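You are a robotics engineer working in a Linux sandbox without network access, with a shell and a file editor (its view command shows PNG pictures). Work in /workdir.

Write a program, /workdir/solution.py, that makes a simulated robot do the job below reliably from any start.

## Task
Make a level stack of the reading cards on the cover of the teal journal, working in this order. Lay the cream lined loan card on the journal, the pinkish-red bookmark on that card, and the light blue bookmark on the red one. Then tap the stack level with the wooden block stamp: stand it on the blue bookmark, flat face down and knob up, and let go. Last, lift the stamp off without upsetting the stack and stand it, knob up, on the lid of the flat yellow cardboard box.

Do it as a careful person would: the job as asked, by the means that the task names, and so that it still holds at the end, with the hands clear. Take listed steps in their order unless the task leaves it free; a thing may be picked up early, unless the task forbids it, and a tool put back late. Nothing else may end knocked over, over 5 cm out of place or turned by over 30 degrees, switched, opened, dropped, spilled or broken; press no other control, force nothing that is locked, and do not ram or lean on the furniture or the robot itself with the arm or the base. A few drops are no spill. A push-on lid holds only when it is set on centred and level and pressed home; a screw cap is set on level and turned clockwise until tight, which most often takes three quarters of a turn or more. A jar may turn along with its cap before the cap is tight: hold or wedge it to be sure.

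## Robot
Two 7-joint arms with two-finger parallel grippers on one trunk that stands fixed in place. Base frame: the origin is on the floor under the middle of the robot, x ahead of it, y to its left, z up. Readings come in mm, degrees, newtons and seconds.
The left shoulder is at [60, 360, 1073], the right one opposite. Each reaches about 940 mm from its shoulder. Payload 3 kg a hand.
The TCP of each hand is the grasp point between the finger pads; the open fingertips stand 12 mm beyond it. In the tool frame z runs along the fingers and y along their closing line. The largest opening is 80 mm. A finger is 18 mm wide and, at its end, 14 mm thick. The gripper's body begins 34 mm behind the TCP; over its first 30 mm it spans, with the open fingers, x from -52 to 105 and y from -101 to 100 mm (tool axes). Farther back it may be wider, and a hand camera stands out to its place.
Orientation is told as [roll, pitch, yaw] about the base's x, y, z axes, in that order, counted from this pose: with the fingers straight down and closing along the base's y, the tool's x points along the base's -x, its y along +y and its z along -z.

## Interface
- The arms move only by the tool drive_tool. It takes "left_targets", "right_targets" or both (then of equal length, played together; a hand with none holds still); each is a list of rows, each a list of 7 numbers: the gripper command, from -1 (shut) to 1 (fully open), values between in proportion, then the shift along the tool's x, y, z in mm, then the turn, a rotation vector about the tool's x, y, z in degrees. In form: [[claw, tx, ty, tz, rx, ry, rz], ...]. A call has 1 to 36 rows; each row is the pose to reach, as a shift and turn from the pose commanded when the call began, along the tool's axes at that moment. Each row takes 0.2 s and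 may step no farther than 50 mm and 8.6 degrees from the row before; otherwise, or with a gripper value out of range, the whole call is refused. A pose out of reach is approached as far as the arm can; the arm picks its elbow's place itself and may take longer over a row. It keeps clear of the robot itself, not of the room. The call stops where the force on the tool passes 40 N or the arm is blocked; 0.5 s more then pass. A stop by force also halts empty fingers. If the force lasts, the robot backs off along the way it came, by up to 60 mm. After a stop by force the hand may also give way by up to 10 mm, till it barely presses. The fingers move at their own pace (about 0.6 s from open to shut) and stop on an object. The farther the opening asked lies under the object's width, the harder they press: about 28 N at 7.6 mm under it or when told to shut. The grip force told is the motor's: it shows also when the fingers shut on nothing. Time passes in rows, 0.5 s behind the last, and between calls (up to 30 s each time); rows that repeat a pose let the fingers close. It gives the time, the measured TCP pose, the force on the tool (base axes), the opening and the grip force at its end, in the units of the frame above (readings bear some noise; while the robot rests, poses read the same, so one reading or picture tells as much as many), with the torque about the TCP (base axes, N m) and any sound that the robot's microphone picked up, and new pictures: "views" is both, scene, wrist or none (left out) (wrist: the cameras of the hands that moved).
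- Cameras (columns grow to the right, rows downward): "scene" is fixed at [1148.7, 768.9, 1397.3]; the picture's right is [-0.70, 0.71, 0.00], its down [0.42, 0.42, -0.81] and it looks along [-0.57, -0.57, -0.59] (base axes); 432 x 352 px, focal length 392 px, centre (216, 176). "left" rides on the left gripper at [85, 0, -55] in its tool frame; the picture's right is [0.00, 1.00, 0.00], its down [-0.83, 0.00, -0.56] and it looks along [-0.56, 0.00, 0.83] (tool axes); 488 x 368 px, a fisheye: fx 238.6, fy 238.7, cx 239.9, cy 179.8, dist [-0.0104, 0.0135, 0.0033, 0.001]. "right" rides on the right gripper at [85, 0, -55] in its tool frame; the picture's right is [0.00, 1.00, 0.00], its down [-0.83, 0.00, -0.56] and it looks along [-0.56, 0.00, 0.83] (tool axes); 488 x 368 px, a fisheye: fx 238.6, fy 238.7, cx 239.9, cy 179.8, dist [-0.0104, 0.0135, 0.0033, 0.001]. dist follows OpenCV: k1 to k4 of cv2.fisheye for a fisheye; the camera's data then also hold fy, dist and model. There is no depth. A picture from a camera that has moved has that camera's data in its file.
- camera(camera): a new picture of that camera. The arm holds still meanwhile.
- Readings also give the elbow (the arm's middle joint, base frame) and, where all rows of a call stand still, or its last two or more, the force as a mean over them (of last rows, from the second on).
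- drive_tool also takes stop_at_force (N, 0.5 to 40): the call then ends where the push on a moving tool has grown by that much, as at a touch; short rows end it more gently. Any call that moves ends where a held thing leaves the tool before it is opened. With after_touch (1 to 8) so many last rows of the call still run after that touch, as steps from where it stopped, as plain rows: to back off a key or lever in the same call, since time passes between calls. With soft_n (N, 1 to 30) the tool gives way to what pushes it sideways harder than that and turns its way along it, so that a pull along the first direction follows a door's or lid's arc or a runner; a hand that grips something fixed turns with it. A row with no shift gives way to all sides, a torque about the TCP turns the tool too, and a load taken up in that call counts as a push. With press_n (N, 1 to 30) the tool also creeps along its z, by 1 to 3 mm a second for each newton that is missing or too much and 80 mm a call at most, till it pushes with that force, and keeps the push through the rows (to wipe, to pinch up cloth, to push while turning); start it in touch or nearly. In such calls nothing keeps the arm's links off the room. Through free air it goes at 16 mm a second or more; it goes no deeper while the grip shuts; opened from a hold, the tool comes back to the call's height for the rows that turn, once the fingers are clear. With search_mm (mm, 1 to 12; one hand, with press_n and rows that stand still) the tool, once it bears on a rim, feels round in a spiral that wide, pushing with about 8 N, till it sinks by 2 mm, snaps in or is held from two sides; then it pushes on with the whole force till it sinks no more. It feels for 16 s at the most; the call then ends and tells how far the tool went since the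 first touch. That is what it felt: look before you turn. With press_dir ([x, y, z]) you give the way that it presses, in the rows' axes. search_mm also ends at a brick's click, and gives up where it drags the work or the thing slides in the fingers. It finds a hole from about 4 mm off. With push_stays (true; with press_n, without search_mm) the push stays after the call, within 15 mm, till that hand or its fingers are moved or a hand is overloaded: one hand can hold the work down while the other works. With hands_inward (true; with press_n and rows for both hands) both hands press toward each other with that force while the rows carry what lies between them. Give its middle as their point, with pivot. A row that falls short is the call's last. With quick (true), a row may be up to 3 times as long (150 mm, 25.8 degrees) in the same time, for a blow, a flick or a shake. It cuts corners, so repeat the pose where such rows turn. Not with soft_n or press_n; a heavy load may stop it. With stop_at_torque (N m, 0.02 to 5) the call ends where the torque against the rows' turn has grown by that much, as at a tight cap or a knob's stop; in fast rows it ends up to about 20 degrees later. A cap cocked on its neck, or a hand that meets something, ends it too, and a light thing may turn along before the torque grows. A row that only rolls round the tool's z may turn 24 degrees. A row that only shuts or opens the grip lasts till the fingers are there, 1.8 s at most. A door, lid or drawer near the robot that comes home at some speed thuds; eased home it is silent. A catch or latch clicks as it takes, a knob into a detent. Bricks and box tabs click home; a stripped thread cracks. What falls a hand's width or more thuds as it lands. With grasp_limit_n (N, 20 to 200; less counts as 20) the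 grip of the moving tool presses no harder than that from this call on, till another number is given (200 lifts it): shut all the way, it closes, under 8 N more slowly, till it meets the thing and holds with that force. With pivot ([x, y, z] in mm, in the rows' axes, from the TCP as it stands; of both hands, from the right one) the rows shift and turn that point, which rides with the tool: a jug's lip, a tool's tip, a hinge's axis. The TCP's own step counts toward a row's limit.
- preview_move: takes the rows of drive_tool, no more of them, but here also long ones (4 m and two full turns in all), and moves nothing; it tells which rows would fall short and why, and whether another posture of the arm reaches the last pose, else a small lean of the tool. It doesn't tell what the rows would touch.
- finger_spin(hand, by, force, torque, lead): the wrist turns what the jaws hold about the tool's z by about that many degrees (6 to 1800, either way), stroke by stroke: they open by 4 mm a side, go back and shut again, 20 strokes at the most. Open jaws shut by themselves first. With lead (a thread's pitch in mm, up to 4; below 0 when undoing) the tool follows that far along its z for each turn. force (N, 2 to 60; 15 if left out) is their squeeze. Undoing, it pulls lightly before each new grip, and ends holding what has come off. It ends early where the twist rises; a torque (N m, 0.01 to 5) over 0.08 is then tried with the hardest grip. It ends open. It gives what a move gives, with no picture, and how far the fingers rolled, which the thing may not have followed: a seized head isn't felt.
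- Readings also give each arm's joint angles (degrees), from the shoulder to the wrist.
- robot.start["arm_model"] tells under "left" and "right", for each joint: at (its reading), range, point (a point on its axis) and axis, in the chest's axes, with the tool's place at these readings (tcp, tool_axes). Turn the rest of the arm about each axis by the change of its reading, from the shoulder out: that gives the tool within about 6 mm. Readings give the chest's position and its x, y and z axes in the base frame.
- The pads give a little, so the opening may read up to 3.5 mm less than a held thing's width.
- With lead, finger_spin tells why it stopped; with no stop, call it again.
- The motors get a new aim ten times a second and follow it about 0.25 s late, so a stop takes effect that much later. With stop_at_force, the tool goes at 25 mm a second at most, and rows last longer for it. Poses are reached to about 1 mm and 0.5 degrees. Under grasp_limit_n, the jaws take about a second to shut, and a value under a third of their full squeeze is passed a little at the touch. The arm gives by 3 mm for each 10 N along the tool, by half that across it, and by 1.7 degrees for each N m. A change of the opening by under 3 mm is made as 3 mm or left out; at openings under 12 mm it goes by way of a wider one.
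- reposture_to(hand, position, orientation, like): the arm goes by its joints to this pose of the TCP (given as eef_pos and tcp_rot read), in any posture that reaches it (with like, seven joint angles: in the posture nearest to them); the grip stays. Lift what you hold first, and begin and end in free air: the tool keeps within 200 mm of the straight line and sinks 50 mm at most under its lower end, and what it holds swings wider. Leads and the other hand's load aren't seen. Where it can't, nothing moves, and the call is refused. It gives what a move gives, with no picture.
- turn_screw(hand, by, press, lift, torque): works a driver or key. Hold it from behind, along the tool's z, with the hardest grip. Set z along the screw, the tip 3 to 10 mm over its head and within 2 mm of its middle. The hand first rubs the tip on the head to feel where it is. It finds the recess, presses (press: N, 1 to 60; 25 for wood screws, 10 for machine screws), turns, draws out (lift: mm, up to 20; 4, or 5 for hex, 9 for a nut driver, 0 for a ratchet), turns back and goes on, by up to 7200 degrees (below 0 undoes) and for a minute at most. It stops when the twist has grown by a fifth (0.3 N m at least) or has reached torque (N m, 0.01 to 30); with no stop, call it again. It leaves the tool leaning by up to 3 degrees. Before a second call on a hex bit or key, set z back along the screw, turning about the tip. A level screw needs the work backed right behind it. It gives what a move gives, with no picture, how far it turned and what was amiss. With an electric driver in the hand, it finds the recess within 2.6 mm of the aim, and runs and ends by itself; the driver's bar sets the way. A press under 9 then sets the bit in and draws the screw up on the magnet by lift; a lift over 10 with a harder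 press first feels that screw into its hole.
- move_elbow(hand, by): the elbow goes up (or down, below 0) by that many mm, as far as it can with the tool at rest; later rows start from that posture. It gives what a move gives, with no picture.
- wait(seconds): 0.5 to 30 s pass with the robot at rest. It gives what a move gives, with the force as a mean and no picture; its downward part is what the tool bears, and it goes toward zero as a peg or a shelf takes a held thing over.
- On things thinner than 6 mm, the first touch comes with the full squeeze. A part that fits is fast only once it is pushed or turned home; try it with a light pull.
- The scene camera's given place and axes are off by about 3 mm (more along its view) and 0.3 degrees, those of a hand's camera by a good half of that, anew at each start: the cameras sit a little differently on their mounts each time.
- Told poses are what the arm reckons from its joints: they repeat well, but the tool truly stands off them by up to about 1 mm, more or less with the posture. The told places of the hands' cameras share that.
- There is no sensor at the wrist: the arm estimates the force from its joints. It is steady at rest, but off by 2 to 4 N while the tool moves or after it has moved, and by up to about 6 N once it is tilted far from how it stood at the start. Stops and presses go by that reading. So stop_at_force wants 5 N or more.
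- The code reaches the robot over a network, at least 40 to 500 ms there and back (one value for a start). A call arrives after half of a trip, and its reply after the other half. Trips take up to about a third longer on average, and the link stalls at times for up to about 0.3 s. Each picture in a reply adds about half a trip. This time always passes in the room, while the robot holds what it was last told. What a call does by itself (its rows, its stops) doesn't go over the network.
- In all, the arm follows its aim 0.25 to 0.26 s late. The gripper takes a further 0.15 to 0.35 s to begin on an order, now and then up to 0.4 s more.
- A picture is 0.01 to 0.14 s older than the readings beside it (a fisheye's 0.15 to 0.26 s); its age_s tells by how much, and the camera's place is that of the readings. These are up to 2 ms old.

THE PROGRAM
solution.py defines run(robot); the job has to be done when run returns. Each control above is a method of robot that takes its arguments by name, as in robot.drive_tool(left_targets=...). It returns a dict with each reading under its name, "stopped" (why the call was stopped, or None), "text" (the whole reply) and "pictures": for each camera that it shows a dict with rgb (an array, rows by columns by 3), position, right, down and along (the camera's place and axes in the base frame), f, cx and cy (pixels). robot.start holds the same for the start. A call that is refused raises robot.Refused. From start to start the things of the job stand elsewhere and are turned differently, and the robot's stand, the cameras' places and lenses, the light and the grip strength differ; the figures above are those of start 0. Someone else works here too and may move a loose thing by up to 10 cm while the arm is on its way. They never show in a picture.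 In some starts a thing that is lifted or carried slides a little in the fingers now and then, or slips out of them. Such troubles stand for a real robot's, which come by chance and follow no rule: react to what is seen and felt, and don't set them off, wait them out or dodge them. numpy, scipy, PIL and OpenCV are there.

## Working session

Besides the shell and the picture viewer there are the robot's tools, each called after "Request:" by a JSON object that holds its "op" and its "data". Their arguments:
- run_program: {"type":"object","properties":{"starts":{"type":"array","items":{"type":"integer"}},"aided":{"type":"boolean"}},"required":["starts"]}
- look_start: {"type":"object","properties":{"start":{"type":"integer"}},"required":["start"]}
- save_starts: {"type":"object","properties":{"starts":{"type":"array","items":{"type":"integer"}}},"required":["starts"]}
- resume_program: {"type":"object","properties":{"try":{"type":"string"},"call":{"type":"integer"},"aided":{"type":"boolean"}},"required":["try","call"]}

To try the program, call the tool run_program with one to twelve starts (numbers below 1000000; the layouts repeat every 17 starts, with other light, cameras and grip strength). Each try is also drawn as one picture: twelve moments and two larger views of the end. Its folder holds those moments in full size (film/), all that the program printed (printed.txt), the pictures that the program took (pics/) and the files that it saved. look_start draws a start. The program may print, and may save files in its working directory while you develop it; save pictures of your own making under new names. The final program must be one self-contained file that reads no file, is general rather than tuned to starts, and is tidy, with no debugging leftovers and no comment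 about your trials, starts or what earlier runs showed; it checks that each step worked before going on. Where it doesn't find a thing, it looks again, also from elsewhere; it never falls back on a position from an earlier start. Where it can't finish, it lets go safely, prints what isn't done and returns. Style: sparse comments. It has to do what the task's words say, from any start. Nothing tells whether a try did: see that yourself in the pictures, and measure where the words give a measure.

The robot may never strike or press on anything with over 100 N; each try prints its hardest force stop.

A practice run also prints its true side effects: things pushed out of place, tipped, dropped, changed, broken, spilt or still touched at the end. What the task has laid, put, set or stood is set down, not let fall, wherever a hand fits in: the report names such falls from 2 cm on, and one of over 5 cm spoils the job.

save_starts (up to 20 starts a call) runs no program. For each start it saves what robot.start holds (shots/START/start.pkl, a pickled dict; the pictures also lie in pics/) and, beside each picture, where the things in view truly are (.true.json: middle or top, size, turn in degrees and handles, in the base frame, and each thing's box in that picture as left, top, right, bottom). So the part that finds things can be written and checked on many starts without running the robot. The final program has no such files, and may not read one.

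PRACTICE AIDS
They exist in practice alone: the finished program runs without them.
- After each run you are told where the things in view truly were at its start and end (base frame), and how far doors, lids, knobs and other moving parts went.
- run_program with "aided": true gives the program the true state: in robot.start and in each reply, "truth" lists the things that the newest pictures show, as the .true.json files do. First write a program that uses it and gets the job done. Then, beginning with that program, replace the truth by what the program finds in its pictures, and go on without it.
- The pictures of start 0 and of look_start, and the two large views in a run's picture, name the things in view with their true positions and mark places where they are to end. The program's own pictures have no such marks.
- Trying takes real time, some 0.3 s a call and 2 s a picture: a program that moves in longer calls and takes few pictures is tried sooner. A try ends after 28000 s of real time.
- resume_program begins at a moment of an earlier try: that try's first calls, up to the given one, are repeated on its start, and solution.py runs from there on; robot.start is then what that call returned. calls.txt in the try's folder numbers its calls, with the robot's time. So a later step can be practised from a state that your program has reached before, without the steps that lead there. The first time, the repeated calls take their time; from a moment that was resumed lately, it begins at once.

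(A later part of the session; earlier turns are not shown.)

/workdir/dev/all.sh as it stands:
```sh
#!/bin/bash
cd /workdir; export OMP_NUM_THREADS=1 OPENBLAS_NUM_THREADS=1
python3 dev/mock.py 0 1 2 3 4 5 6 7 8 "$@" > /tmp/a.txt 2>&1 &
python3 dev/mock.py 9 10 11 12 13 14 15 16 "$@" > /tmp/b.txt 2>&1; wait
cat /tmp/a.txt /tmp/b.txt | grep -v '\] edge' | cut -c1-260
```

```bash
cd /workdir && dev/all.sh -s 3 | sed -E "s/\| \['lay[^|]*'\]//" | cut -c1-230
```

```text
0 calls 21 pics 11 sim 18s cpu 0s margin 31 |  | []
/workdir/src/e_job.py", line 103, in chart
    self.take_stock(views, overview)
    ~~~~~~~~~~~~~~~^^^^^^^^^^^^^^^^^
  File "/workdir/src/e_job.py", line 108, in take_stock
    if not (desk.buried(name) or desk.recognise(name, views, WHOLE_DESK)
                                 ~~~~~~~~~~~~~~^^^^^^^^^^^^^^^^^^^^^^^^^
  File "/workdir/src/d_plan.py", line 193, in recognise
    thing = next(filter(None, (find(*place) for place in places)), None)
  File "/workdir/src/d_plan.py", line 193, in <genexpr>
    thing = next(filter(None, (find(*place) for place in places)), None)
                               ~~~~^^^^^^^^
  File "/workdir/src/d_plan.py", line 177, in find
    thing = find_flat(spine_side(views, self.things['journal']) if partly_hidden else views,
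                      name, window, level, known, roll)
TypeError: <lambda>() takes from 4 to 5 positional arguments but 6 were given


1 calls 21 pics 11 sim 18s cpu 0s margin 31 |  | []
/workdir/src/e_job.py", line 103, in chart
    self.take_stock(views, overview)
    ~~~~~~~~~~~~~~~^^^^^^^^^^^^^^^^^
  File "/workdir/src/e_job.py", line 108, in take_stock
    if not (desk.buried(name) or desk.recognise(name, views, WHOLE_DESK)
                                 ~~~~~~~~~~~~~~^^^^^^^^^^^^^^^^^^^^^^^^^
  File "/workdir/src/d_plan.py", line 193, in recognise
    thing = next(filter(None, (find(*place) for place in places)), None)
  File "/workdir/src/d_plan.py", line 193, in <genexpr>
    thing = next(filter(None, (find(*place) for place in places)), None)
                               ~~~~^^^^^^^^
  File "/workdir/src/d_plan.py", line 177, in find
    thing = find_flat(spine_side(views, self.things['journal']) if partly_hidden else views,
                      name, window, level, known, roll)
TypeError: <lambda>() takes from 4 to 5 positional arguments but 6 were given


2 calls 21 pics 11 sim 18s cpu 0s margin 31 |  | []
/workdir/src/e_job.py", line 103, in chart
    self.take_stock(views, overview)
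    ~~~~~~~~~~~~~~~^^^^^^^^^^^^^^^^^
  File "/workdir/src/e_job.py", line 108, in take_stock
    if not (desk.buried(name) or desk.recognise(name, views, WHOLE_DESK)
                                 ~~~~~~~~~~~~~~^^^^^^^^^^^^^^^^^^^^^^^^^
  File "/workdir/src/d_plan.py", line 193, in recognise
    thing = next(filter(None, (find(*place) for place in places)), None)
  File "/workdir/src/d_plan.py", line 193, in <genexpr>
    thing = next(filter(None, (find(*place) for place in places)), None)
                               ~~~~^^^^^^^^
  File "/workdir/src/d_plan.py", line 177, in find
    thing = find_flat(spine_side(views, self.things['journal']) if partly_hidden else views,
                      name, window, level, known, roll)
TypeError: <lambda>() takes from 4 to 5 positional arguments but 6 were given


3 calls 21 pics 11 sim 18s cpu 0s margin 31 |  | []
/workdir/src/e_job.py", line 103, in chart
    self.take_stock(views, overview)
    ~~~~~~~~~~~~~~~^^^^^^^^^^^^^^^^^
  File "/workdir/src/e_job.py", line 108, in take_stock
    if not (desk.buried(name) or desk.recognise(name, views, WHOLE_DESK)
                                 ~~~~~~~~~~~~~~^^^^^^^^^^^^^^^^^^^^^^^^^
  File "/workdir/src/d_plan.py", line 193, in recognise
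    thing = next(filter(None, (find(*place) for place in places)), None)
  File "/workdir/src/d_plan.py", line 193, in <genexpr>
    thing = next(filter(None, (find(*place) for place in places)), None)
                               ~~~~^^^^^^^^
  File "/workdir/src/d_plan.py", line 177, in find
    thing = find_flat(spine_side(views, self.things['journal']) if partly_hidden else views,
                      name, window, level, known, roll)
TypeError: <lambda>() takes from 4 to 5 positional arguments but 6 were given


4 calls 21 pics 11 sim 18s cpu 0s margin 31 |  | []
/workdir/src/e_job.py", line 103, in chart
    self.take_stock(views, overview)
    ~~~~~~~~~~~~~~~^^^^^^^^^^^^^^^^^
  File "/workdir/src/e_job.py", line 108, in take_stock
    if not (desk.buried(name) or desk.recognise(name, views, WHOLE_DESK)
                                 ~~~~~~~~~~~~~~^^^^^^^^^^^^^^^^^^^^^^^^^
  File "/workdir/src/d_plan.py", line 193, in recognise
    thing = next(filter(None, (find(*place) for place in places)), None)
  File "/workdir/src/d_plan.py", line 193, in <genexpr>
    thing = next(filter(None, (find(*place) for place in places)), None)
                               ~~~~^^^^^^^^
  File "/workdir/src/d_plan.py", line 177, in find
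    thing = find_flat(spine_side(views, self.things['journal']) if partly_hidden else views,
                      name, window, level, known, roll)
TypeError: <lambda>() takes from 4 to 5 positional arguments but 6 were given


5 calls 21 pics 11 sim 18s cpu 0s margin 31 |  | []
/workdir/src/e_job.py", line 103, in chart
    self.take_stock(views, overview)
    ~~~~~~~~~~~~~~~^^^^^^^^^^^^^^^^^
  File "/workdir/src/e_job.py", line 108, in take_stock
    if not (desk.buried(name) or desk.recognise(name, views, WHOLE_DESK)
                                 ~~~~~~~~~~~~~~^^^^^^^^^^^^^^^^^^^^^^^^^
  File "/workdir/src/d_plan.py", line 193, in recognise
    thing = next(filter(None, (find(*place) for place in places)), None)
  File "/workdir/src/d_plan.py", line 193, in <genexpr>
    thing = next(filter(None, (find(*place) for place in places)), None)
                               ~~~~^^^^^^^^
  File "/workdir/src/d_plan.py", line 177, in find
    thing = find_flat(spine_side(views, self.things['journal']) if partly_hidden else views,
                      name, window, level, known, roll)
TypeError: <lambda>() takes from 4 to 5 positional arguments but 6 were given


6 calls 21 pics 11 sim 18s cpu 0s margin 31 |  | []
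/workdir/src/e_job.py", line 103, in chart
    self.take_stock(views, overview)
    ~~~~~~~~~~~~~~~^^^^^^^^^^^^^^^^^
  File "/workdir/src/e_job.py", line 108, in take_stock
    if not (desk.buried(name) or desk.recognise(name, views, WHOLE_DESK)
                                 ~~~~~~~~~~~~~~^^^^^^^^^^^^^^^^^^^^^^^^^
  File "/workdir/src/d_plan.py", line 193, in recognise
    thing = next(filter(None, (find(*place) for place in places)), None)
  File "/workdir/src/d_plan.py", line 193, in <genexpr>
    thing = next(filter(None, (find(*place) for place in places)), None)
                               ~~~~^^^^^^^^
  File "/workdir/src/d_plan.py", line 177, in find
    thing = find_flat(spine_side(views, self.things['journal']) if partly_hidden else views,
                      name, window, level, known, roll)
TypeError: <lambda>() takes from 4 to 5 positional arguments but 6 were given


7 calls 21 pics 11 sim 18s cpu 0s margin 31 |  | []
/workdir/src/e_job.py", line 103, in chart
    self.take_stock(views, overview)
    ~~~~~~~~~~~~~~~^^^^^^^^^^^^^^^^^
  File "/workdir/src/e_job.py", line 108, in take_stock
    if not (desk.buried(name) or desk.recognise(name, views, WHOLE_DESK)
                                 ~~~~~~~~~~~~~~^^^^^^^^^^^^^^^^^^^^^^^^^
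  File "/workdir/src/d_plan.py", line 193, in recognise
    thing = next(filter(None, (find(*place) for place in places)), None)
  File "/workdir/src/d_plan.py", line 193, in <genexpr>
    thing = next(filter(None, (find(*place) for place in places)), None)
                               ~~~~^^^^^^^^
  File "/workdir/src/d_plan.py", line 177, in find
    thing = find_flat(spine_side(views, self.things['journal']) if partly_hidden else views,
                      name, window, level, known, roll)
TypeError: <lambda>() takes from 4 to 5 positional arguments but 6 were given


8 calls 21 pics 11 sim 19s cpu 0s margin 31 |  | []
/workdir/src/e_job.py", line 103, in chart
    self.take_stock(views, overview)
    ~~~~~~~~~~~~~~~^^^^^^^^^^^^^^^^^
  File "/workdir/src/e_job.py", line 108, in take_stock
    if not (desk.buried(name) or desk.recognise(name, views, WHOLE_DESK)
                                 ~~~~~~~~~~~~~~^^^^^^^^^^^^^^^^^^^^^^^^^
  File "/workdir/src/d_plan.py", line 193, in recognise
    thing = next(filter(None, (find(*place) for place in places)), None)
  File "/workdir/src/d_plan.py", line 193, in <genexpr>
    thing = next(filter(None, (find(*place) for place in places)), None)
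                               ~~~~^^^^^^^^
  File "/workdir/src/d_plan.py", line 177, in find
    thing = find_flat(spine_side(views, self.things['journal']) if partly_hidden else views,
                      name, window, level, known, roll)
TypeError: <lambda>() takes from 4 to 5 positional arguments but 6 were given


9 calls 21 pics 11 sim 18s cpu 0s margin 31 |  | []
/workdir/src/e_job.py", line 103, in chart
    self.take_stock(views, overview)
    ~~~~~~~~~~~~~~~^^^^^^^^^^^^^^^^^
  File "/workdir/src/e_job.py", line 108, in take_stock
    if not (desk.buried(name) or desk.recognise(name, views, WHOLE_DESK)
                                 ~~~~~~~~~~~~~~^^^^^^^^^^^^^^^^^^^^^^^^^
  File "/workdir/src/d_plan.py", line 193, in recognise
    thing = next(filter(None, (find(*place) for place in places)), None)
  File "/workdir/src/d_plan.py", line 193, in <genexpr>
    thing = next(filter(None, (find(*place) for place in places)), None)
                               ~~~~^^^^^^^^
  File "/workdir/src/d_plan.py", line 177, in find
    thing = find_flat(spine_side(views, self.things['journal']) if partly_hidden else views,
                      name, window, level, known, roll)
TypeError: <lambda>() takes from 4 to 5 positional arguments but 6 were given


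10 calls 21 pics 11 sim 18s cpu 0s margin 31 |  | []
/workdir/src/e_job.py", line 103, in chart
    self.take_stock(views, overview)
    ~~~~~~~~~~~~~~~^^^^^^^^^^^^^^^^^
  File "/workdir/src/e_job.py", line 108, in take_stock
    if not (desk.buried(name) or desk.recognise(name, views, WHOLE_DESK)
                                 ~~~~~~~~~~~~~~^^^^^^^^^^^^^^^^^^^^^^^^^
  File "/workdir/src/d_plan.py", line 193, in recognise
    thing = next(filter(None, (find(*place) for place in places)), None)
  File "/workdir/src/d_plan.py", line 193, in <genexpr>
    thing = next(filter(None, (find(*place) for place in places)), None)
                               ~~~~^^^^^^^^
  File "/workdir/src/d_plan.py", line 177, in find
    thing = find_flat(spine_side(views, self.things['journal']) if partly_hidden else views,
                      name, window, level, known, roll)
TypeError: <lambda>() takes from 4 to 5 positional arguments but 6 were given


11 calls 21 pics 11 sim 19s cpu 0s margin 31 |  | []
/workdir/src/e_job.py", line 103, in chart
    self.take_stock(views, overview)
    ~~~~~~~~~~~~~~~^^^^^^^^^^^^^^^^^
  File "/workdir/src/e_job.py", line 108, in take_stock
    if not (desk.buried(name) or desk.recognise(name, views, WHOLE_DESK)
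                                 ~~~~~~~~~~~~~~^^^^^^^^^^^^^^^^^^^^^^^^^
  File "/workdir/src/d_plan.py", line 193, in recognise
    thing = next(filter(None, (find(*place) for place in places)), None)
  File "/workdir/src/d_plan.py", line 193, in <genexpr>
    thing = next(filter(None, (find(*place) for place in places)), None)
                               ~~~~^^^^^^^^
  File "/workdir/src/d_plan.py", line 177, in find
    thing = find_flat(spine_side(views, self.things['journal']) if partly_hidden else views,
                      name, window, level, known, roll)
TypeError: <lambda>() takes from 4 to 5 positional arguments but 6 were given


12 calls 21 pics 11 sim 19s cpu 0s margin 31 |  | []
/workdir/src/e_job.py", line 103, in chart
    self.take_stock(views, overview)
    ~~~~~~~~~~~~~~~^^^^^^^^^^^^^^^^^
  File "/workdir/src/e_job.py", line 108, in take_stock
    if not (desk.buried(name) or desk.recognise(name, views, WHOLE_DESK)
                                 ~~~~~~~~~~~~~~^^^^^^^^^^^^^^^^^^^^^^^^^
  File "/workdir/src/d_plan.py", line 193, in recognise
    thing = next(filter(None, (find(*place) for place in places)), None)
  File "/workdir/src/d_plan.py", line 193, in <genexpr>
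    thing = next(filter(None, (find(*place) for place in places)), None)
                               ~~~~^^^^^^^^
  File "/workdir/src/d_plan.py", line 177, in find
    thing = find_flat(spine_side(views, self.things['journal']) if partly_hidden else views,
                      name, window, level, known, roll)
TypeError: <lambda>() takes from 4 to 5 positional arguments but 6 were given


13 calls 21 pics 11 sim 19s cpu 0s margin 31 |  | []
/workdir/src/e_job.py", line 103, in chart
    self.take_stock(views, overview)
    ~~~~~~~~~~~~~~~^^^^^^^^^^^^^^^^^
  File "/workdir/src/e_job.py", line 108, in take_stock
    if not (desk.buried(name) or desk.recognise(name, views, WHOLE_DESK)
                                 ~~~~~~~~~~~~~~^^^^^^^^^^^^^^^^^^^^^^^^^
  File "/workdir/src/d_plan.py", line 193, in recognise
    thing = next(filter(None, (find(*place) for place in places)), None)
  File "/workdir/src/d_plan.py", line 193, in <genexpr>
    thing = next(filter(None, (find(*place) for place in places)), None)
                               ~~~~^^^^^^^^
  File "/workdir/src/d_plan.py", line 177, in find
    thing = find_flat(spine_side(views, self.things['journal']) if partly_hidden else views,
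                      name, window, level, known, roll)
TypeError: <lambda>() takes from 4 to 5 positional arguments but 6 were given


14 calls 21 pics 11 sim 18s cpu 0s margin 31 |  | []
/workdir/src/e_job.py", line 103, in chart
    self.take_stock(views, overview)
    ~~~~~~~~~~~~~~~^^^^^^^^^^^^^^^^^
  File "/workdir/src/e_job.py", line 108, in take_stock
    if not (desk.buried(name) or desk.recognise(name, views, WHOLE_DESK)
                                 ~~~~~~~~~~~~~~^^^^^^^^^^^^^^^^^^^^^^^^^
  File "/workdir/src/d_plan.py", line 193, in recognise
    thing = next(filter(None, (find(*place) for place in places)), None)
  File "/workdir/src/d_plan.py", line 193, in <genexpr>
    thing = next(filter(None, (find(*place) for place in places)), None)
                               ~~~~^^^^^^^^
  File "/workdir/src/d_plan.py", line 177, in find
    thing = find_flat(spine_side(views, self.things['journal']) if partly_hidden else views,
                      name, window, level, known, roll)
TypeError: <lambda>() takes from 4 to 5 positional arguments but 6 were given


15 calls 21 pics 11 sim 18s cpu 0s margin 31 |  | []
/workdir/src/e_job.py", line 103, in chart
    self.take_stock(views, overview)
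    ~~~~~~~~~~~~~~~^^^^^^^^^^^^^^^^^
  File "/workdir/src/e_job.py", line 108, in take_stock
    if not (desk.buried(name) or desk.recognise(name, views, WHOLE_DESK)
                                 ~~~~~~~~~~~~~~^^^^^^^^^^^^^^^^^^^^^^^^^
  File "/workdir/src/d_plan.py", line 193, in recognise
    thing = next(filter(None, (find(*place) for place in places)), None)
  File "/workdir/src/d_plan.py", line 193, in <genexpr>
    thing = next(filter(None, (find(*place) for place in places)), None)
                               ~~~~^^^^^^^^
  File "/workdir/src/d_plan.py", line 177, in find
    thing = find_flat(spine_side(views, self.things['journal']) if partly_hidden else views,
                      name, window, level, known, roll)
TypeError: <lambda>() takes from 4 to 5 positional arguments but 6 were given


16 calls 21 pics 11 sim 18s cpu 0s margin 31 |  | []
/workdir/src/e_job.py", line 103, in chart
    self.take_stock(views, overview)
    ~~~~~~~~~~~~~~~^^^^^^^^^^^^^^^^^
  File "/workdir/src/e_job.py", line 108, in take_stock
    if not (desk.buried(name) or desk.recognise(name, views, WHOLE_DESK)
                                 ~~~~~~~~~~~~~~^^^^^^^^^^^^^^^^^^^^^^^^^
  File "/workdir/src/d_plan.py", line 193, in recognise
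    thing = next(filter(None, (find(*place) for place in places)), None)
  File "/workdir/src/d_plan.py", line 193, in <genexpr>
    thing = next(filter(None, (find(*place) for place in places)), None)
                               ~~~~^^^^^^^^
  File "/workdir/src/d_plan.py", line 177, in find
    thing = find_flat(spine_side(views, self.things['journal']) if partly_hidden else views,
                      name, window, level, known, roll)
TypeError: <lambda>() takes from 4 to 5 positional arguments but 6 were given
```

```bash
cd /workdir && ls && wc -l src/*.py dev/mock.py && cat src/a_base.py
```

```text
dev
log.txt
pics
runs
shots
solution.py
src
start0
  151 src/a_base.py
  391 src/b_vision.py
  217 src/c_arm.py
  400 src/d_plan.py
  444 src/e_job.py
  150 dev/mock.py
 1753 total
"""Stack the loan card and two bookmarks on the journal, tap them with the stamp, stand the stamp on the box."""
from contextlib import suppress
from copy import deepcopy
from dataclasses import dataclass
from functools import cached_property, partial
from itertools import combinations, product

import cv2
import numpy as np
from scipy import ndimage
from scipy.spatial.transform import Rotation

# Lengths are in mm and angles in degrees. Sizes: length, width, height.
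FALLEN = 'fallen stamp'
SIZE = {'journal': (150, 112, 17.5), 'card': (127, 76, 0.8), 'red': (140, 36, 3), 'blue': (140, 36, 3),
        'box': (100, 75, 22), 'stamp': (56, 28, 73), FALLEN: (73, 56, 28)}
BLOCK, KNOB_HEIGHT, KNOB_RADIUS, NECK_RADIUS = np.array([56., 28, 21]), 60, 13, 7
FALLEN_KNOB = 23.5  # from the middle of a fallen stamp to its ball
HELD_GAP = {'card': (.3, 3), 'red': (31, 39), 'blue': (31, 39), 'stamp': (17, 29), FALLEN: (8, 32)}
TIP, FINGER, WIDE = 12, 14, 80
BAD = 10  # the cost at which a move counts as impossible
UP = np.array([0., 0., 1.])
TOOL_DOWN = np.diag([-1., 1., -1.])


class Setback(Exception):
    """A step did not work out; it may be tried again after a fresh look."""


def unit(angle):
    a = np.radians(angle)
    return np.stack([np.cos(a), np.sin(a), np.zeros_like(a)], -1)


def bearing(v):
    return np.degrees(np.arctan2(v[..., 1], v[..., 0]))


def wrap(angle, period=180):
    return (angle + period / 2) % period - period / 2


def norm(v):
    return np.linalg.norm(v, axis=-1)


def ramp(x, zero, one):
    return np.clip((x - zero) / (one - zero), 0, 1)


def corners(*spans):
    return np.array(list(product(*spans)), float)


def beyond(points, half):
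    """The distance from a box round the origin, below zero inside it."""
    out = abs(points) - half
    return norm(np.maximum(out, 0)) + np.minimum(out.max(-1), 0)


def beyond_stamp(points):
    return np.minimum(beyond(points - BLOCK * UP / 2, BLOCK / 2),
                      norm(points - np.clip(points[..., 2:], BLOCK[2], KNOB_HEIGHT) * UP) - KNOB_RADIUS)


def stamp_axes(angles):
    """The ways of the stamp's long side, short side and knob, given its yaw, tilt and roll."""
    return np.swapaxes(Rotation.from_euler('ZYZ', angles, degrees=True).as_matrix(), -1, -2)


def rim(size, step):
    """Points round a rectangle of this size, and their outward normals."""
    points, normals = [], []
    for axis, sign in product((0, 1), (-1, 1)):
        count = max(3, int(size[1 - axis] / step))
        side = np.zeros((count, 3))
        side[:, axis] = sign * size[axis] / 2
        side[:, 1 - axis] = np.linspace(-1, 1, count) * (size[1 - axis] / 2 - 3)
        points.append(side)
        normals.append(np.tile(sign * np.eye(3)[axis], (count, 1)))
    return np.vstack(points), np.vstack(normals)


@dataclass
class Thing:
    """A thing lying level: `at` is the middle of its underside, `yaw` the way of its long side."""
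    name: str
    at: np.ndarray
    yaw: float

    @property
    def size(self):
        return np.array(SIZE[self.name], float)

    @property
    def axes(self):
        return np.array([unit(self.yaw), unit(self.yaw + 90), UP])

    @property
    def top(self):
        return self.at + self.size[2] * UP

    def world(self, local):
        return self.at + np.asarray(local) @ self.axes

    def local(self, points):
        return (points - self.at) @ self.axes.T

    def place(self, poses):
        """Tool poses given in the thing's own axes, in the base frame."""
        poses = np.asarray(poses, float)
        return np.concatenate([self.world(poses[..., :3]), poses[..., 3:] + (self.yaw, 0, 0)], -1)

    def outline(self, step):
        return self.world(rim(self.size, step)[0])

    def distance(self, points):
        if self.name == 'stamp':
            return beyond_stamp(self.local(points))
        return beyond(self.local(points) - self.size * UP / 2, self.size / 2)

    def margin(self, points):
        """How far outside its outline the points are, seen from above."""
        return beyond(self.local(points)[..., :2], self.size[:2] / 2)

    def bears(self, other):
        return self.margin(other.at) < -self.size[2] / 3

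    def agrees(self, other, tolerance):
        return max(norm(self.at - other.at), abs(wrap(self.yaw - other.yaw))) < tolerance

    def toward(self, goal, share):
        return Thing(self.name, self.at + share * (goal.at - self.at), self.yaw + share * wrap(goal.yaw - self.yaw))



class FallenStamp(Thing):
    """The stamp off its base: `at` is level with its lowest point, `yaw` the way that its knob leans."""

    def __init__(self, ball, yaw, tilt, roll):
        self.ball, self.tilt, self.own_axes = ball, abs(tilt), stamp_axes((yaw, tilt, roll))
        block = (corners((-.5, .5), (-.5, .5), (0, 1)) * BLOCK - KNOB_HEIGHT * UP) @ self.own_axes
        yaw += 180 * (tilt < 0)
        super().__init__(FALLEN, ball - FALLEN_KNOB * unit(yaw) + min(-KNOB_RADIUS, block[:, 2].min()) * UP, yaw)

    def stem(self, depth):
        """The point on its middle line this far from the ball, in its level axes."""
        return self.local(self.ball - depth * self.own_axes[2])

    def distance(self, points):
        return beyond_stamp((points - self.ball) @ self.own_axes.T + KNOB_HEIGHT * UP)
```

```bash
cd /workdir && cat src/e_job.py
```

```text
# ---------------------------------------------------------------- the job

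STEPS = (('card', 'journal', 'lay the loan card on the journal'),
         ('red', 'card', 'lay the red bookmark on the card'),
         ('blue', 'red', 'lay the blue bookmark on the red one'),
         ('stamp', 'blue', 'tap the stack with the stamp'),
         ('stamp', 'box', 'stand the stamp on the box'))
SURVEY = np.array([(520, 200, 1090), (690, 140, 1050), (690, 340, 1050), (640, 540, 1050)], float)
WHOLE_DESK = (440, 1020, -720, 720)


def needed(value, complaint):
    if value is None:
        raise Setback(complaint)
    return value


class Job:
    def __init__(self, robot):
        self.robot = robot
        self.arms = [Arm(robot, side) for side in ('left', 'right')]
        self.desk, self.active = None, None
        self.done = self.moves = self.corrections = self.surveys = 0

    # ------------------------------------------------------------ getting about

    def follow(self, arm, route):
        keys, loose = needed(route, f'the {arm.side} arm has no way to go')
        if loose > 0:
            arm.move(*keys, step=20 if arm.held else 35, rest=1)
        elif not arm.creep(*keys, force=8):
            raise Setback(f'the {arm.side} arm met something')

    def activate(self, arm):
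        if self.active not in (arm, None):
            self.park(self.active)
        self.active = arm

    def travel(self, arm, goal):
        self.activate(arm)
        route = self.desk.plan_route(arm, [goal])
        if route is None and not arm.held:
            self.straighten(arm)
            route = self.desk.plan_route(arm, [goal])
        self.follow(arm, route)

    def withdraw(self, arm):
        """Up and back to where the arm is free to change its posture."""
        self.activate(arm)
        goals = [np.array([x, y, 1010, *arm.pose[3:]]) for x in (410, 470)
                 for y in (arm.pose[1], (arm.pose[1] + arm.shoulder[1]) / 2)]
        try:
            self.follow(arm, self.desk.plan_route(arm, goals, np.inf))
        except Setback:
            if arm.pose[2] < self.desk.level + 150:
                raise

    def straighten(self, arm):
        self.withdraw(arm)
        arm.relax(np.array([450, arm.pose[1], 1010, 0, 0, 0]))

    def park(self, arm):
        if abs(arm.joints[4]) > 70:
            self.straighten(arm)
        if not arm.is_at(arm.home):
            self.travel(arm, arm.home)
        arm.relax(arm.home)
        self.active = None

    # ------------------------------------------------------------ looking

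    def survey(self):
        """Look over the whole desk with both hands, each time from somewhat different places."""
        aside = np.array([-35, 45, 10]) * (self.surveys % 3)
        views = [] if self.surveys else [arm.view(self.robot.start['pictures'][arm.side]) for arm in self.arms]
        self.surveys += 1
        for arm in self.arms:
            arm.open(WIDE)
            for at in SURVEY + aside:
                arm.move(np.array([*at * (1, arm.mirror, 1), 0, 0, 0]), step=45, rest=1)
                views.append(arm.look())
            arm.move(arm.home, step=45, rest=1)
            views.append(arm.look())
            arm.relax(arm.home)
        overview = View(self.robot.camera(camera='scene')['pictures']['scene'])
        dbg_survey(views, overview)  #DBG
        if self.desk is None:
            try:
                self.chart(desk_level(views), views, overview)
                level = self.feel_desk()
            except Setback:
                self.desk = None
                raise
            self.chart(level, views, overview)
        else:
            self.take_stock(views, overview)

    def chart(self, level, views, overview):
        self.desk = Desk(level, needed(find_edge(views, level), 'the edge of the desk was not found'))
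        self.desk.map_clutter(views + [overview])
        self.take_stock(views, overview)

    def take_stock(self, views, overview):
        desk = self.desk
        missing = [name for name in ('box', 'journal', 'stamp', 'blue', 'red', 'card')
                   if not (desk.buried(name) or desk.recognise(name, views, WHOLE_DESK)
                           or name == 'stamp' and desk.recognise(FALLEN, views, WHOLE_DESK))]
        desk.map_clutter(views + [overview])
        if missing:
            raise Setback(f'not found: {", ".join(missing)}')

    def feel_desk(self):
        desk = self.desk
        near = desk.things['card'].at
        arm = min(self.arms, key=lambda arm: norm(arm.shoulder - near))
        spot = needed(next(iter(desk.free_spots('stamp', [arm], near)), None), 'the desk has no clear place')[0]
        pose = raised(np.array([*spot.at, 0, 0, 0]), TIP)
        self.travel(arm, raised(pose, 50))
        arm.open(20)
        height = arm.touch(pose, 15)
        arm.move(raised(pose, HOVER))
        return desk.level + needed(height, 'the desk was not felt') - .3

    def locate(self, arm, *names):
        """Find these things near where they were: from here, else from higher up and from the sides."""
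        origin, views = arm.pose, []
        for shift in ((0, 0, 0), (-30, 0, 80), (-50, 110, 130), (-50, -110, 130)):
            if any(shift):
                route = self.desk.plan_route(arm, [shifted(origin, shift)])
                if route is None:
                    continue
                self.follow(arm, route)
            views.append(arm.look())
            names = [name for name in names
                     if not self.desk.recognise(name, views[-1:], square(self.desk.things[name].at, 130))]
            if not names:
                break
        if len(views) > 1:
            self.travel(arm, origin)
        if names:
            raise Setback(f'not found: {", ".join(names)}')
        return views[0]

    def approach(self, name, planner):
        """Hover over the thing as the planner wants, and look, until it is where the plan took it to be."""
        for looks in range(5):
            plan, before = needed(planner(), f'there is no way to handle the {name}'), self.desk.things[name]
            dbg('plan', name, plan.arm.side, round(plan.cost, 1), plan.grip.round(), plan.opening, plan.goal.at.round(), round(plan.goal.yaw))  #DBG
            hover = backed(plan.arm.unwound(before.place(plan.grip)), HOVER)
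            if not plan.arm.is_at(hover):
                self.travel(plan.arm, hover)
            elif looks:
                return plan
            plan.arm.open(plan.opening)
            self.locate(plan.arm, name)
            if self.desk.things[name].agrees(before, 3 + 2 * looks):
                return plan
        raise Setback(f'the {name} does not keep still')

    # ------------------------------------------------------------ handling

    def shove(self, name, goals):
        plan = self.approach(name, lambda: self.desk.plan_shove(self.arms, name, goals))
        arm, thing = plan.arm, self.desk.things[name]
        path = arm.onward(drag_paths(thing, plan.goal, plan.grip, 5))
        arm.open(plan.opening)
        arm.move(backed(path[0], HOVER - 15))
        height, leaning = needed(arm.touch(path[0]), f'the {name} was not felt'), self.desk.props(thing)
        if height > (25 if leaning else 12):
            raise Setback(f'something is in the way over the {name}')
        base = [other.name for other in self.desk.beneath(thing)[:1]]
        force, step = 5 if plan.opening < WIDE else 7, 2 if leaning else 4.5
        if not (arm.drive(arm.pose, rest=2, press_n=force)
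                and arm.drive(*path[1:], step=step, turn=3, rest=1, press_n=force, stop_at_force=20)):
            self.desk.mishaps.append(path[0])
        thing.at = thing.at + (arm.pose - path[0])[:3] * (1, 1, 0)
        above = backed(arm.pose, HOVER)
        arm.drive(raised(arm.pose, 15), step=8)
        arm.move(above, step=15, rest=1)
        self.locate(arm, *base, name)

    def pick(self, arm, thing, grip):
        pose = arm.onward(thing.place(grip))
        arm.move(backed(pose, HOVER - 15))
        if thing.name in STAMPS:
            if not arm.creep(pose):
                raise Setback('the fingers met something beside the stamp')
        else:
            height = arm.touch(pose)
            if height is not None and height > 2.2:
                raise Setback(f'the fingers met something beside the {thing.name}')
            floor = pose[2] + 1 if thing.at[2] > self.desk.level + 1 or height is None else -np.inf
            arm.move(raised(arm.pose, max(.3, floor - arm.pose[2])))
        arm.take(thing, grip)
        arm.move(raised(arm.pose, CARRY + 5), step=8)

    def grip_now(self, arm, view):
        """The grip on a held bookmark as the picture shows it."""
        grip = arm.grip
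        if arm.held in STAMPS:
            return grip
        seen = find_flat([arm.view(view.picture)], arm.held, square(arm.pose, 70), arm.pose[2] - grip[2])
        if seen is None:
            return grip
        seen.yaw = arm.pose[3] - grip[3] + wrap(seen.yaw - arm.pose[3] + grip[3])
        along, across, _ = seen.local(arm.pose[:3])
        dbg('in hand', round(along, 1), round(across, 1), round(arm.pose[3] - seen.yaw, 1), 'was', grip.round(1))  #DBG
        return np.array([along, *grip[1:]]) if abs(across) < 8 and abs(along) < 70 else grip

    def put(self, arm, goals, *base):
        """Set the held thing down at one of the goals, which move with the named base thing."""
        name = arm.held
        for looks in range(6):
            plan = needed(self.desk.plan_put(arm, arm.grip[None], 0, goals(), 2 * looks),
                          f'there is no way to set the {name} down')
            pose = arm.unwound(plan.goal.place(arm.grip))
            if looks and arm.is_at(raised(pose, CARRY)):
                break
            self.travel(arm, raised(pose, CARRY))
            arm.grip = self.grip_now(arm, self.locate(arm, *base))
        else:
            raise Setback(f'the place for the {name} does not keep still')
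        arm.move(raised(pose, CARRY - 4))
        needed(arm.touch(pose), f'the {name} was not felt to arrive')
        arm.move(raised(arm.pose, .4))
        arm.open(plan.opening)
        self.desk.things[name] = plan.goal
        arm.move(backed(arm.pose, HOVER), step=12, rest=2)
        self.locate(arm, *base, name)

    def carry(self, name, goals, *base):
        plan = self.approach(name, lambda: self.desk.plan_carry(self.arms, name, goals()))
        self.pick(plan.arm, self.desk.things[name], plan.grip)
        self.put(plan.arm, goals, *base)

    def bring(self, name, support):
        """One move that gets a bookmark or the stamp onto the support, or makes that possible."""
        desk = self.desk
        if desk.plan_carry(self.arms, name, desk.goals_on(name, support)):
            self.carry(name, lambda: desk.goals_on(name, support), 'box' if support == 'box' else 'journal')
            return
        finisher = min(self.arms, key=lambda arm: norm(arm.shoulder - desk.things[support].at))
        spots = desk.free_spots(name, [finisher], desk.things[name].at)
        aside = desk.free_spots('stamp', [finisher], desk.things['stamp'].at)
        if self.stamp_hinders(name, support) and desk.plan_carry(self.arms, 'stamp', aside):
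            self.carry('stamp', lambda: aside)
        elif desk.plan_carry(self.arms, name, spots) or name == 'stamp':
            self.carry(name, lambda: spots)
        else:
            self.shove(name, spots + [(goal, cost + self.moves) for goal, cost in desk.nudges(name)])

    def stamp_hinders(self, name, support):
        desk = self.desk

        def possible():
            return [desk.plan_carry(self.arms, name, [(desk.things[name], 0)]) is not None,
                    any(desk.plan_put(arm, *holding_grips(desk.things[name]), desk.goals_on(name, support)) for arm in self.arms)]
        if name == 'stamp':
            return False
        with_stamp, stamp = possible(), desk.things.pop('stamp')
        without = possible()
        desk.things['stamp'] = stamp
        return with_stamp != without

    def stand_up(self):
        """One move that gets the fallen stamp nearer to standing."""
        desk = self.desk
        fallen = desk.things[FALLEN]
        plan = desk.plan_righting(self.arms, fallen)
        if plan is None or plan.cost > BAD:
            spots = [(spot, cost + there.cost) for spot, cost in desk.free_spots(FALLEN, [], fallen.at, 12)
                     if (there := desk.plan_righting(self.arms, spot)) and (plan is None or there.cost < plan.cost - 5)]
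            if plan is None or desk.plan_carry(self.arms, FALLEN, spots):
                self.carry(FALLEN, lambda: spots)
                return
        plan = self.approach(FALLEN, lambda: desk.plan_righting(self.arms, desk.things[FALLEN]))
        arm, upright = plan.arm, righting_grips(desk.things[FALLEN], plan.grip[4])[1]
        self.pick(arm, desk.things[FALLEN], plan.grip)
        plan = desk.plan_righting([arm], desk.things[FALLEN])
        arm.move(arm.onward(plan.goal.place(upright)), turn=4)
        del desk.things[FALLEN]
        desk.things['stamp'], arm.held, arm.grip = plan.goal, 'stamp', upright
        spots = desk.free_spots('stamp', [arm], plan.goal.at, 20)
        self.put(arm, lambda: spots)

    # ------------------------------------------------------------ the card

    def bring_card(self):
        """One move that gets the card nearer to lying square on the journal."""
        desk = self.desk
        card, journal = desk.things['card'], desk.things['journal']
        if journal.bears(card):
            self.shove('card', [(Thing('card', journal.top, journal.yaw), 0)])
            return
        card = Thing('card', card.at, desk.heading + wrap(card.yaw - desk.heading))
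        slants = [card.yaw] if abs(card.yaw - desk.heading) < 35 else []
        ready = [(card, -1 - self.moves)] if slants and norm(desk.jutting(card.at, card.yaw).at - card.at) < 7 else []
        slants += [yaw for yaw in desk.heading + np.arange(-28, 29, 14) if abs(yaw - card.yaw) > 7]
        places = [(desk.jutting(card.at + aside * unit(desk.heading + 90), yaw),
                   abs(aside) / 80 + abs(yaw - desk.heading) / 30 + (1 + self.moves) * (yaw != card.yaw))
                  for aside in range(-280, 281, 40) for yaw in slants]
        places = [(place, cost) for place, cost in places if desk.room(place.outline(20), 'card').min() > 15]
        plans = desk.plan_edge_grips(self.arms, ready + places, desk.goals_on('card', 'journal'))
        dbg('edge grips', [(round(p.cost, 1), p.goal.at[1].round(), round(p.goal.yaw)) for p in plans[:4]], plans and plans[0].grip.round())  #DBG
        if plans and plans[0].goal is card:
            self.lay_card(plans[0].arm, card, plans[0].grip)
            return
        # Turning takes the fingers wide apart, and so has to be done further in.
        goals = {id(plan.goal): (Thing('card', plan.goal.at + (plan.goal.yaw != card.yaw) * 65 * unit(desk.heading),
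                                       plan.goal.yaw), plan.cost - plans[0].cost) for plan in plans[::-1]}
        goals = sorted(goals.values(), key=lambda goal: goal[1])[:6]
        self.shove('card', goals if desk.plan_shove(self.arms, 'card', goals) else desk.nudges('card'))

    def lay_card(self, arm, card, posture):
        take, lift, _ = map(card.place, card_keys(arm.mirror))
        self.withdraw(arm)
        arm.open(30)
        try:
            arm.reposture(take[0], posture)
        except self.robot.Refused:
            self.desk.mishaps += [take[2]] * 2
            return
        arm.move(take[1], step=20, rest=1)
        if not arm.creep(take[2]):
            raise Setback('the fingers met something at the card')
        arm.take(card)
        arm.move(*lift[1:], step=10, turn=4)
        self.put_card(arm, lambda: self.desk.goals_on('card', 'journal'), 'journal')

    def put_card(self, arm, goals, *base):
        desk = self.desk
        for looks in range(6):
            costs, best = desk.plan_lay(arm, [arm.pose], [arm.joints], goals(), 2 * looks)
            dbg('lay', costs.round(1), best[0].at.round(), round(best[0].yaw))  #DBG
            if not np.isfinite(costs[0]):
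                raise Setback('there is no way to lay the card down')
            hover, down, steep, back, out = best[0].place(card_keys(arm.mirror)[2])
            if looks and arm.is_at(hover):
                break
            self.travel(arm, hover)
            self.locate(arm, *base)
        else:
            raise Setback('the journal does not keep still')
        arm.move(hover, down, step=5, rest=1)
        for opening in (14, 30, 55, WIDE):
            arm.open(opening)
        desk.things['card'] = best[0]
        arm.move(steep, back, step=3, turn=2)
        arm.move(out, step=15)
        self.straighten(arm)
        self.inspect(*base, 'card')

    def inspect(self, *names):
        """Look at these things from close above the last one."""
        thing, plans = self.desk.things[names[-1]], []
        grips, extra = tip_grips((0,), thing.size[2], range(0, 360, 45), (-30, 0, 30))
        for arm in self.arms:
            costs = extra + self.desk.rate_grips(arm, thing, raised(grips, 10), WIDE)[0]
            plans.append(Plan(costs.min(), arm, grips[costs.argmin()], thing, WIDE))
        plan = needed(cheapest(plans), f'there is no way to look at the {thing.name}')
        self.travel(plan.arm, backed(plan.arm.unwound(thing.place(plan.grip)), HOVER))
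        self.locate(plan.arm, *names)

    # ------------------------------------------------------------ the whole

    def advance(self):
        desk = self.desk
        top = min(self.done, 3)
        if FALLEN in desk.things:
            self.stand_up()
            return
        if top and not desk.rests_on(STACK[top], STACK[top - 1], 3):
            self.done, self.moves, self.corrections = top - 1, 0, 0
            return
        name, support, _ = STEPS[self.done]
        if desk.rests_on(name, support, min(1 + .6 * self.corrections, 2.5)):
            if support == 'box':
                self.inspect('journal', 'blue')
            if desk.rests_on(STACK[top], STACK[top - 1], 3) or not top:
                self.done, self.moves, self.corrections = self.done + 1, 0, 0
                dbg('DONE', self.done)  #DBG
            return
        thing = desk.things[name]
        self.moves += 1
        self.corrections += desk.things[support].bears(thing)
        if name != 'stamp' and desk.props(thing) and desk.plan_shove(self.arms, name, desk.nudges(name)):
            self.shove(name, desk.nudges(name))
        elif name == 'card':
            self.bring_card()
        else:
            self.bring(name, support)

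    def let_go(self, arm):
        """Set down whatever the hand holds, open it and lift it clear."""
        if arm.held:
            spots = self.desk.free_spots(arm.held, [arm], arm.pose[:3])
            with suppress(Setback):
                if arm.held == 'card':
                    self.put_card(arm, lambda: spots)
                else:
                    self.put(arm, lambda: spots)
        if arm.held:
            arm.creep(raised(arm.pose, -400))
        arm.open(max(arm.opening, 60))
        for away in (backed, raised):
            with suppress(Setback):
                arm.move(away(arm.pose, 50), step=10)

    def recover(self):
        arm = self.active
        if arm and self.desk:
            self.desk.mishaps.append(arm.pose)
            self.let_go(arm)
            self.park(arm)

    def work(self):
        setbacks, lost = 0, True
        for _ in range(70):
            try:
                if lost:
                    self.recover()
                    if setbacks > 11:
                        break
                    self.survey()
                    lost = False
                if self.done == len(STEPS):
                    break
                self.advance()
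            except (Setback, self.robot.Refused) as trouble:
                print('Setback:', trouble)
                setbacks, lost = setbacks + 1, True
        with suppress(Setback, self.robot.Refused):
            if self.active and self.active.held:
                self.let_go(self.active)
            if self.active:
                self.park(self.active)
        for *_, step in STEPS[self.done:]:
            print('Not done:', step)


def run(robot):
    Job(robot).work()
```

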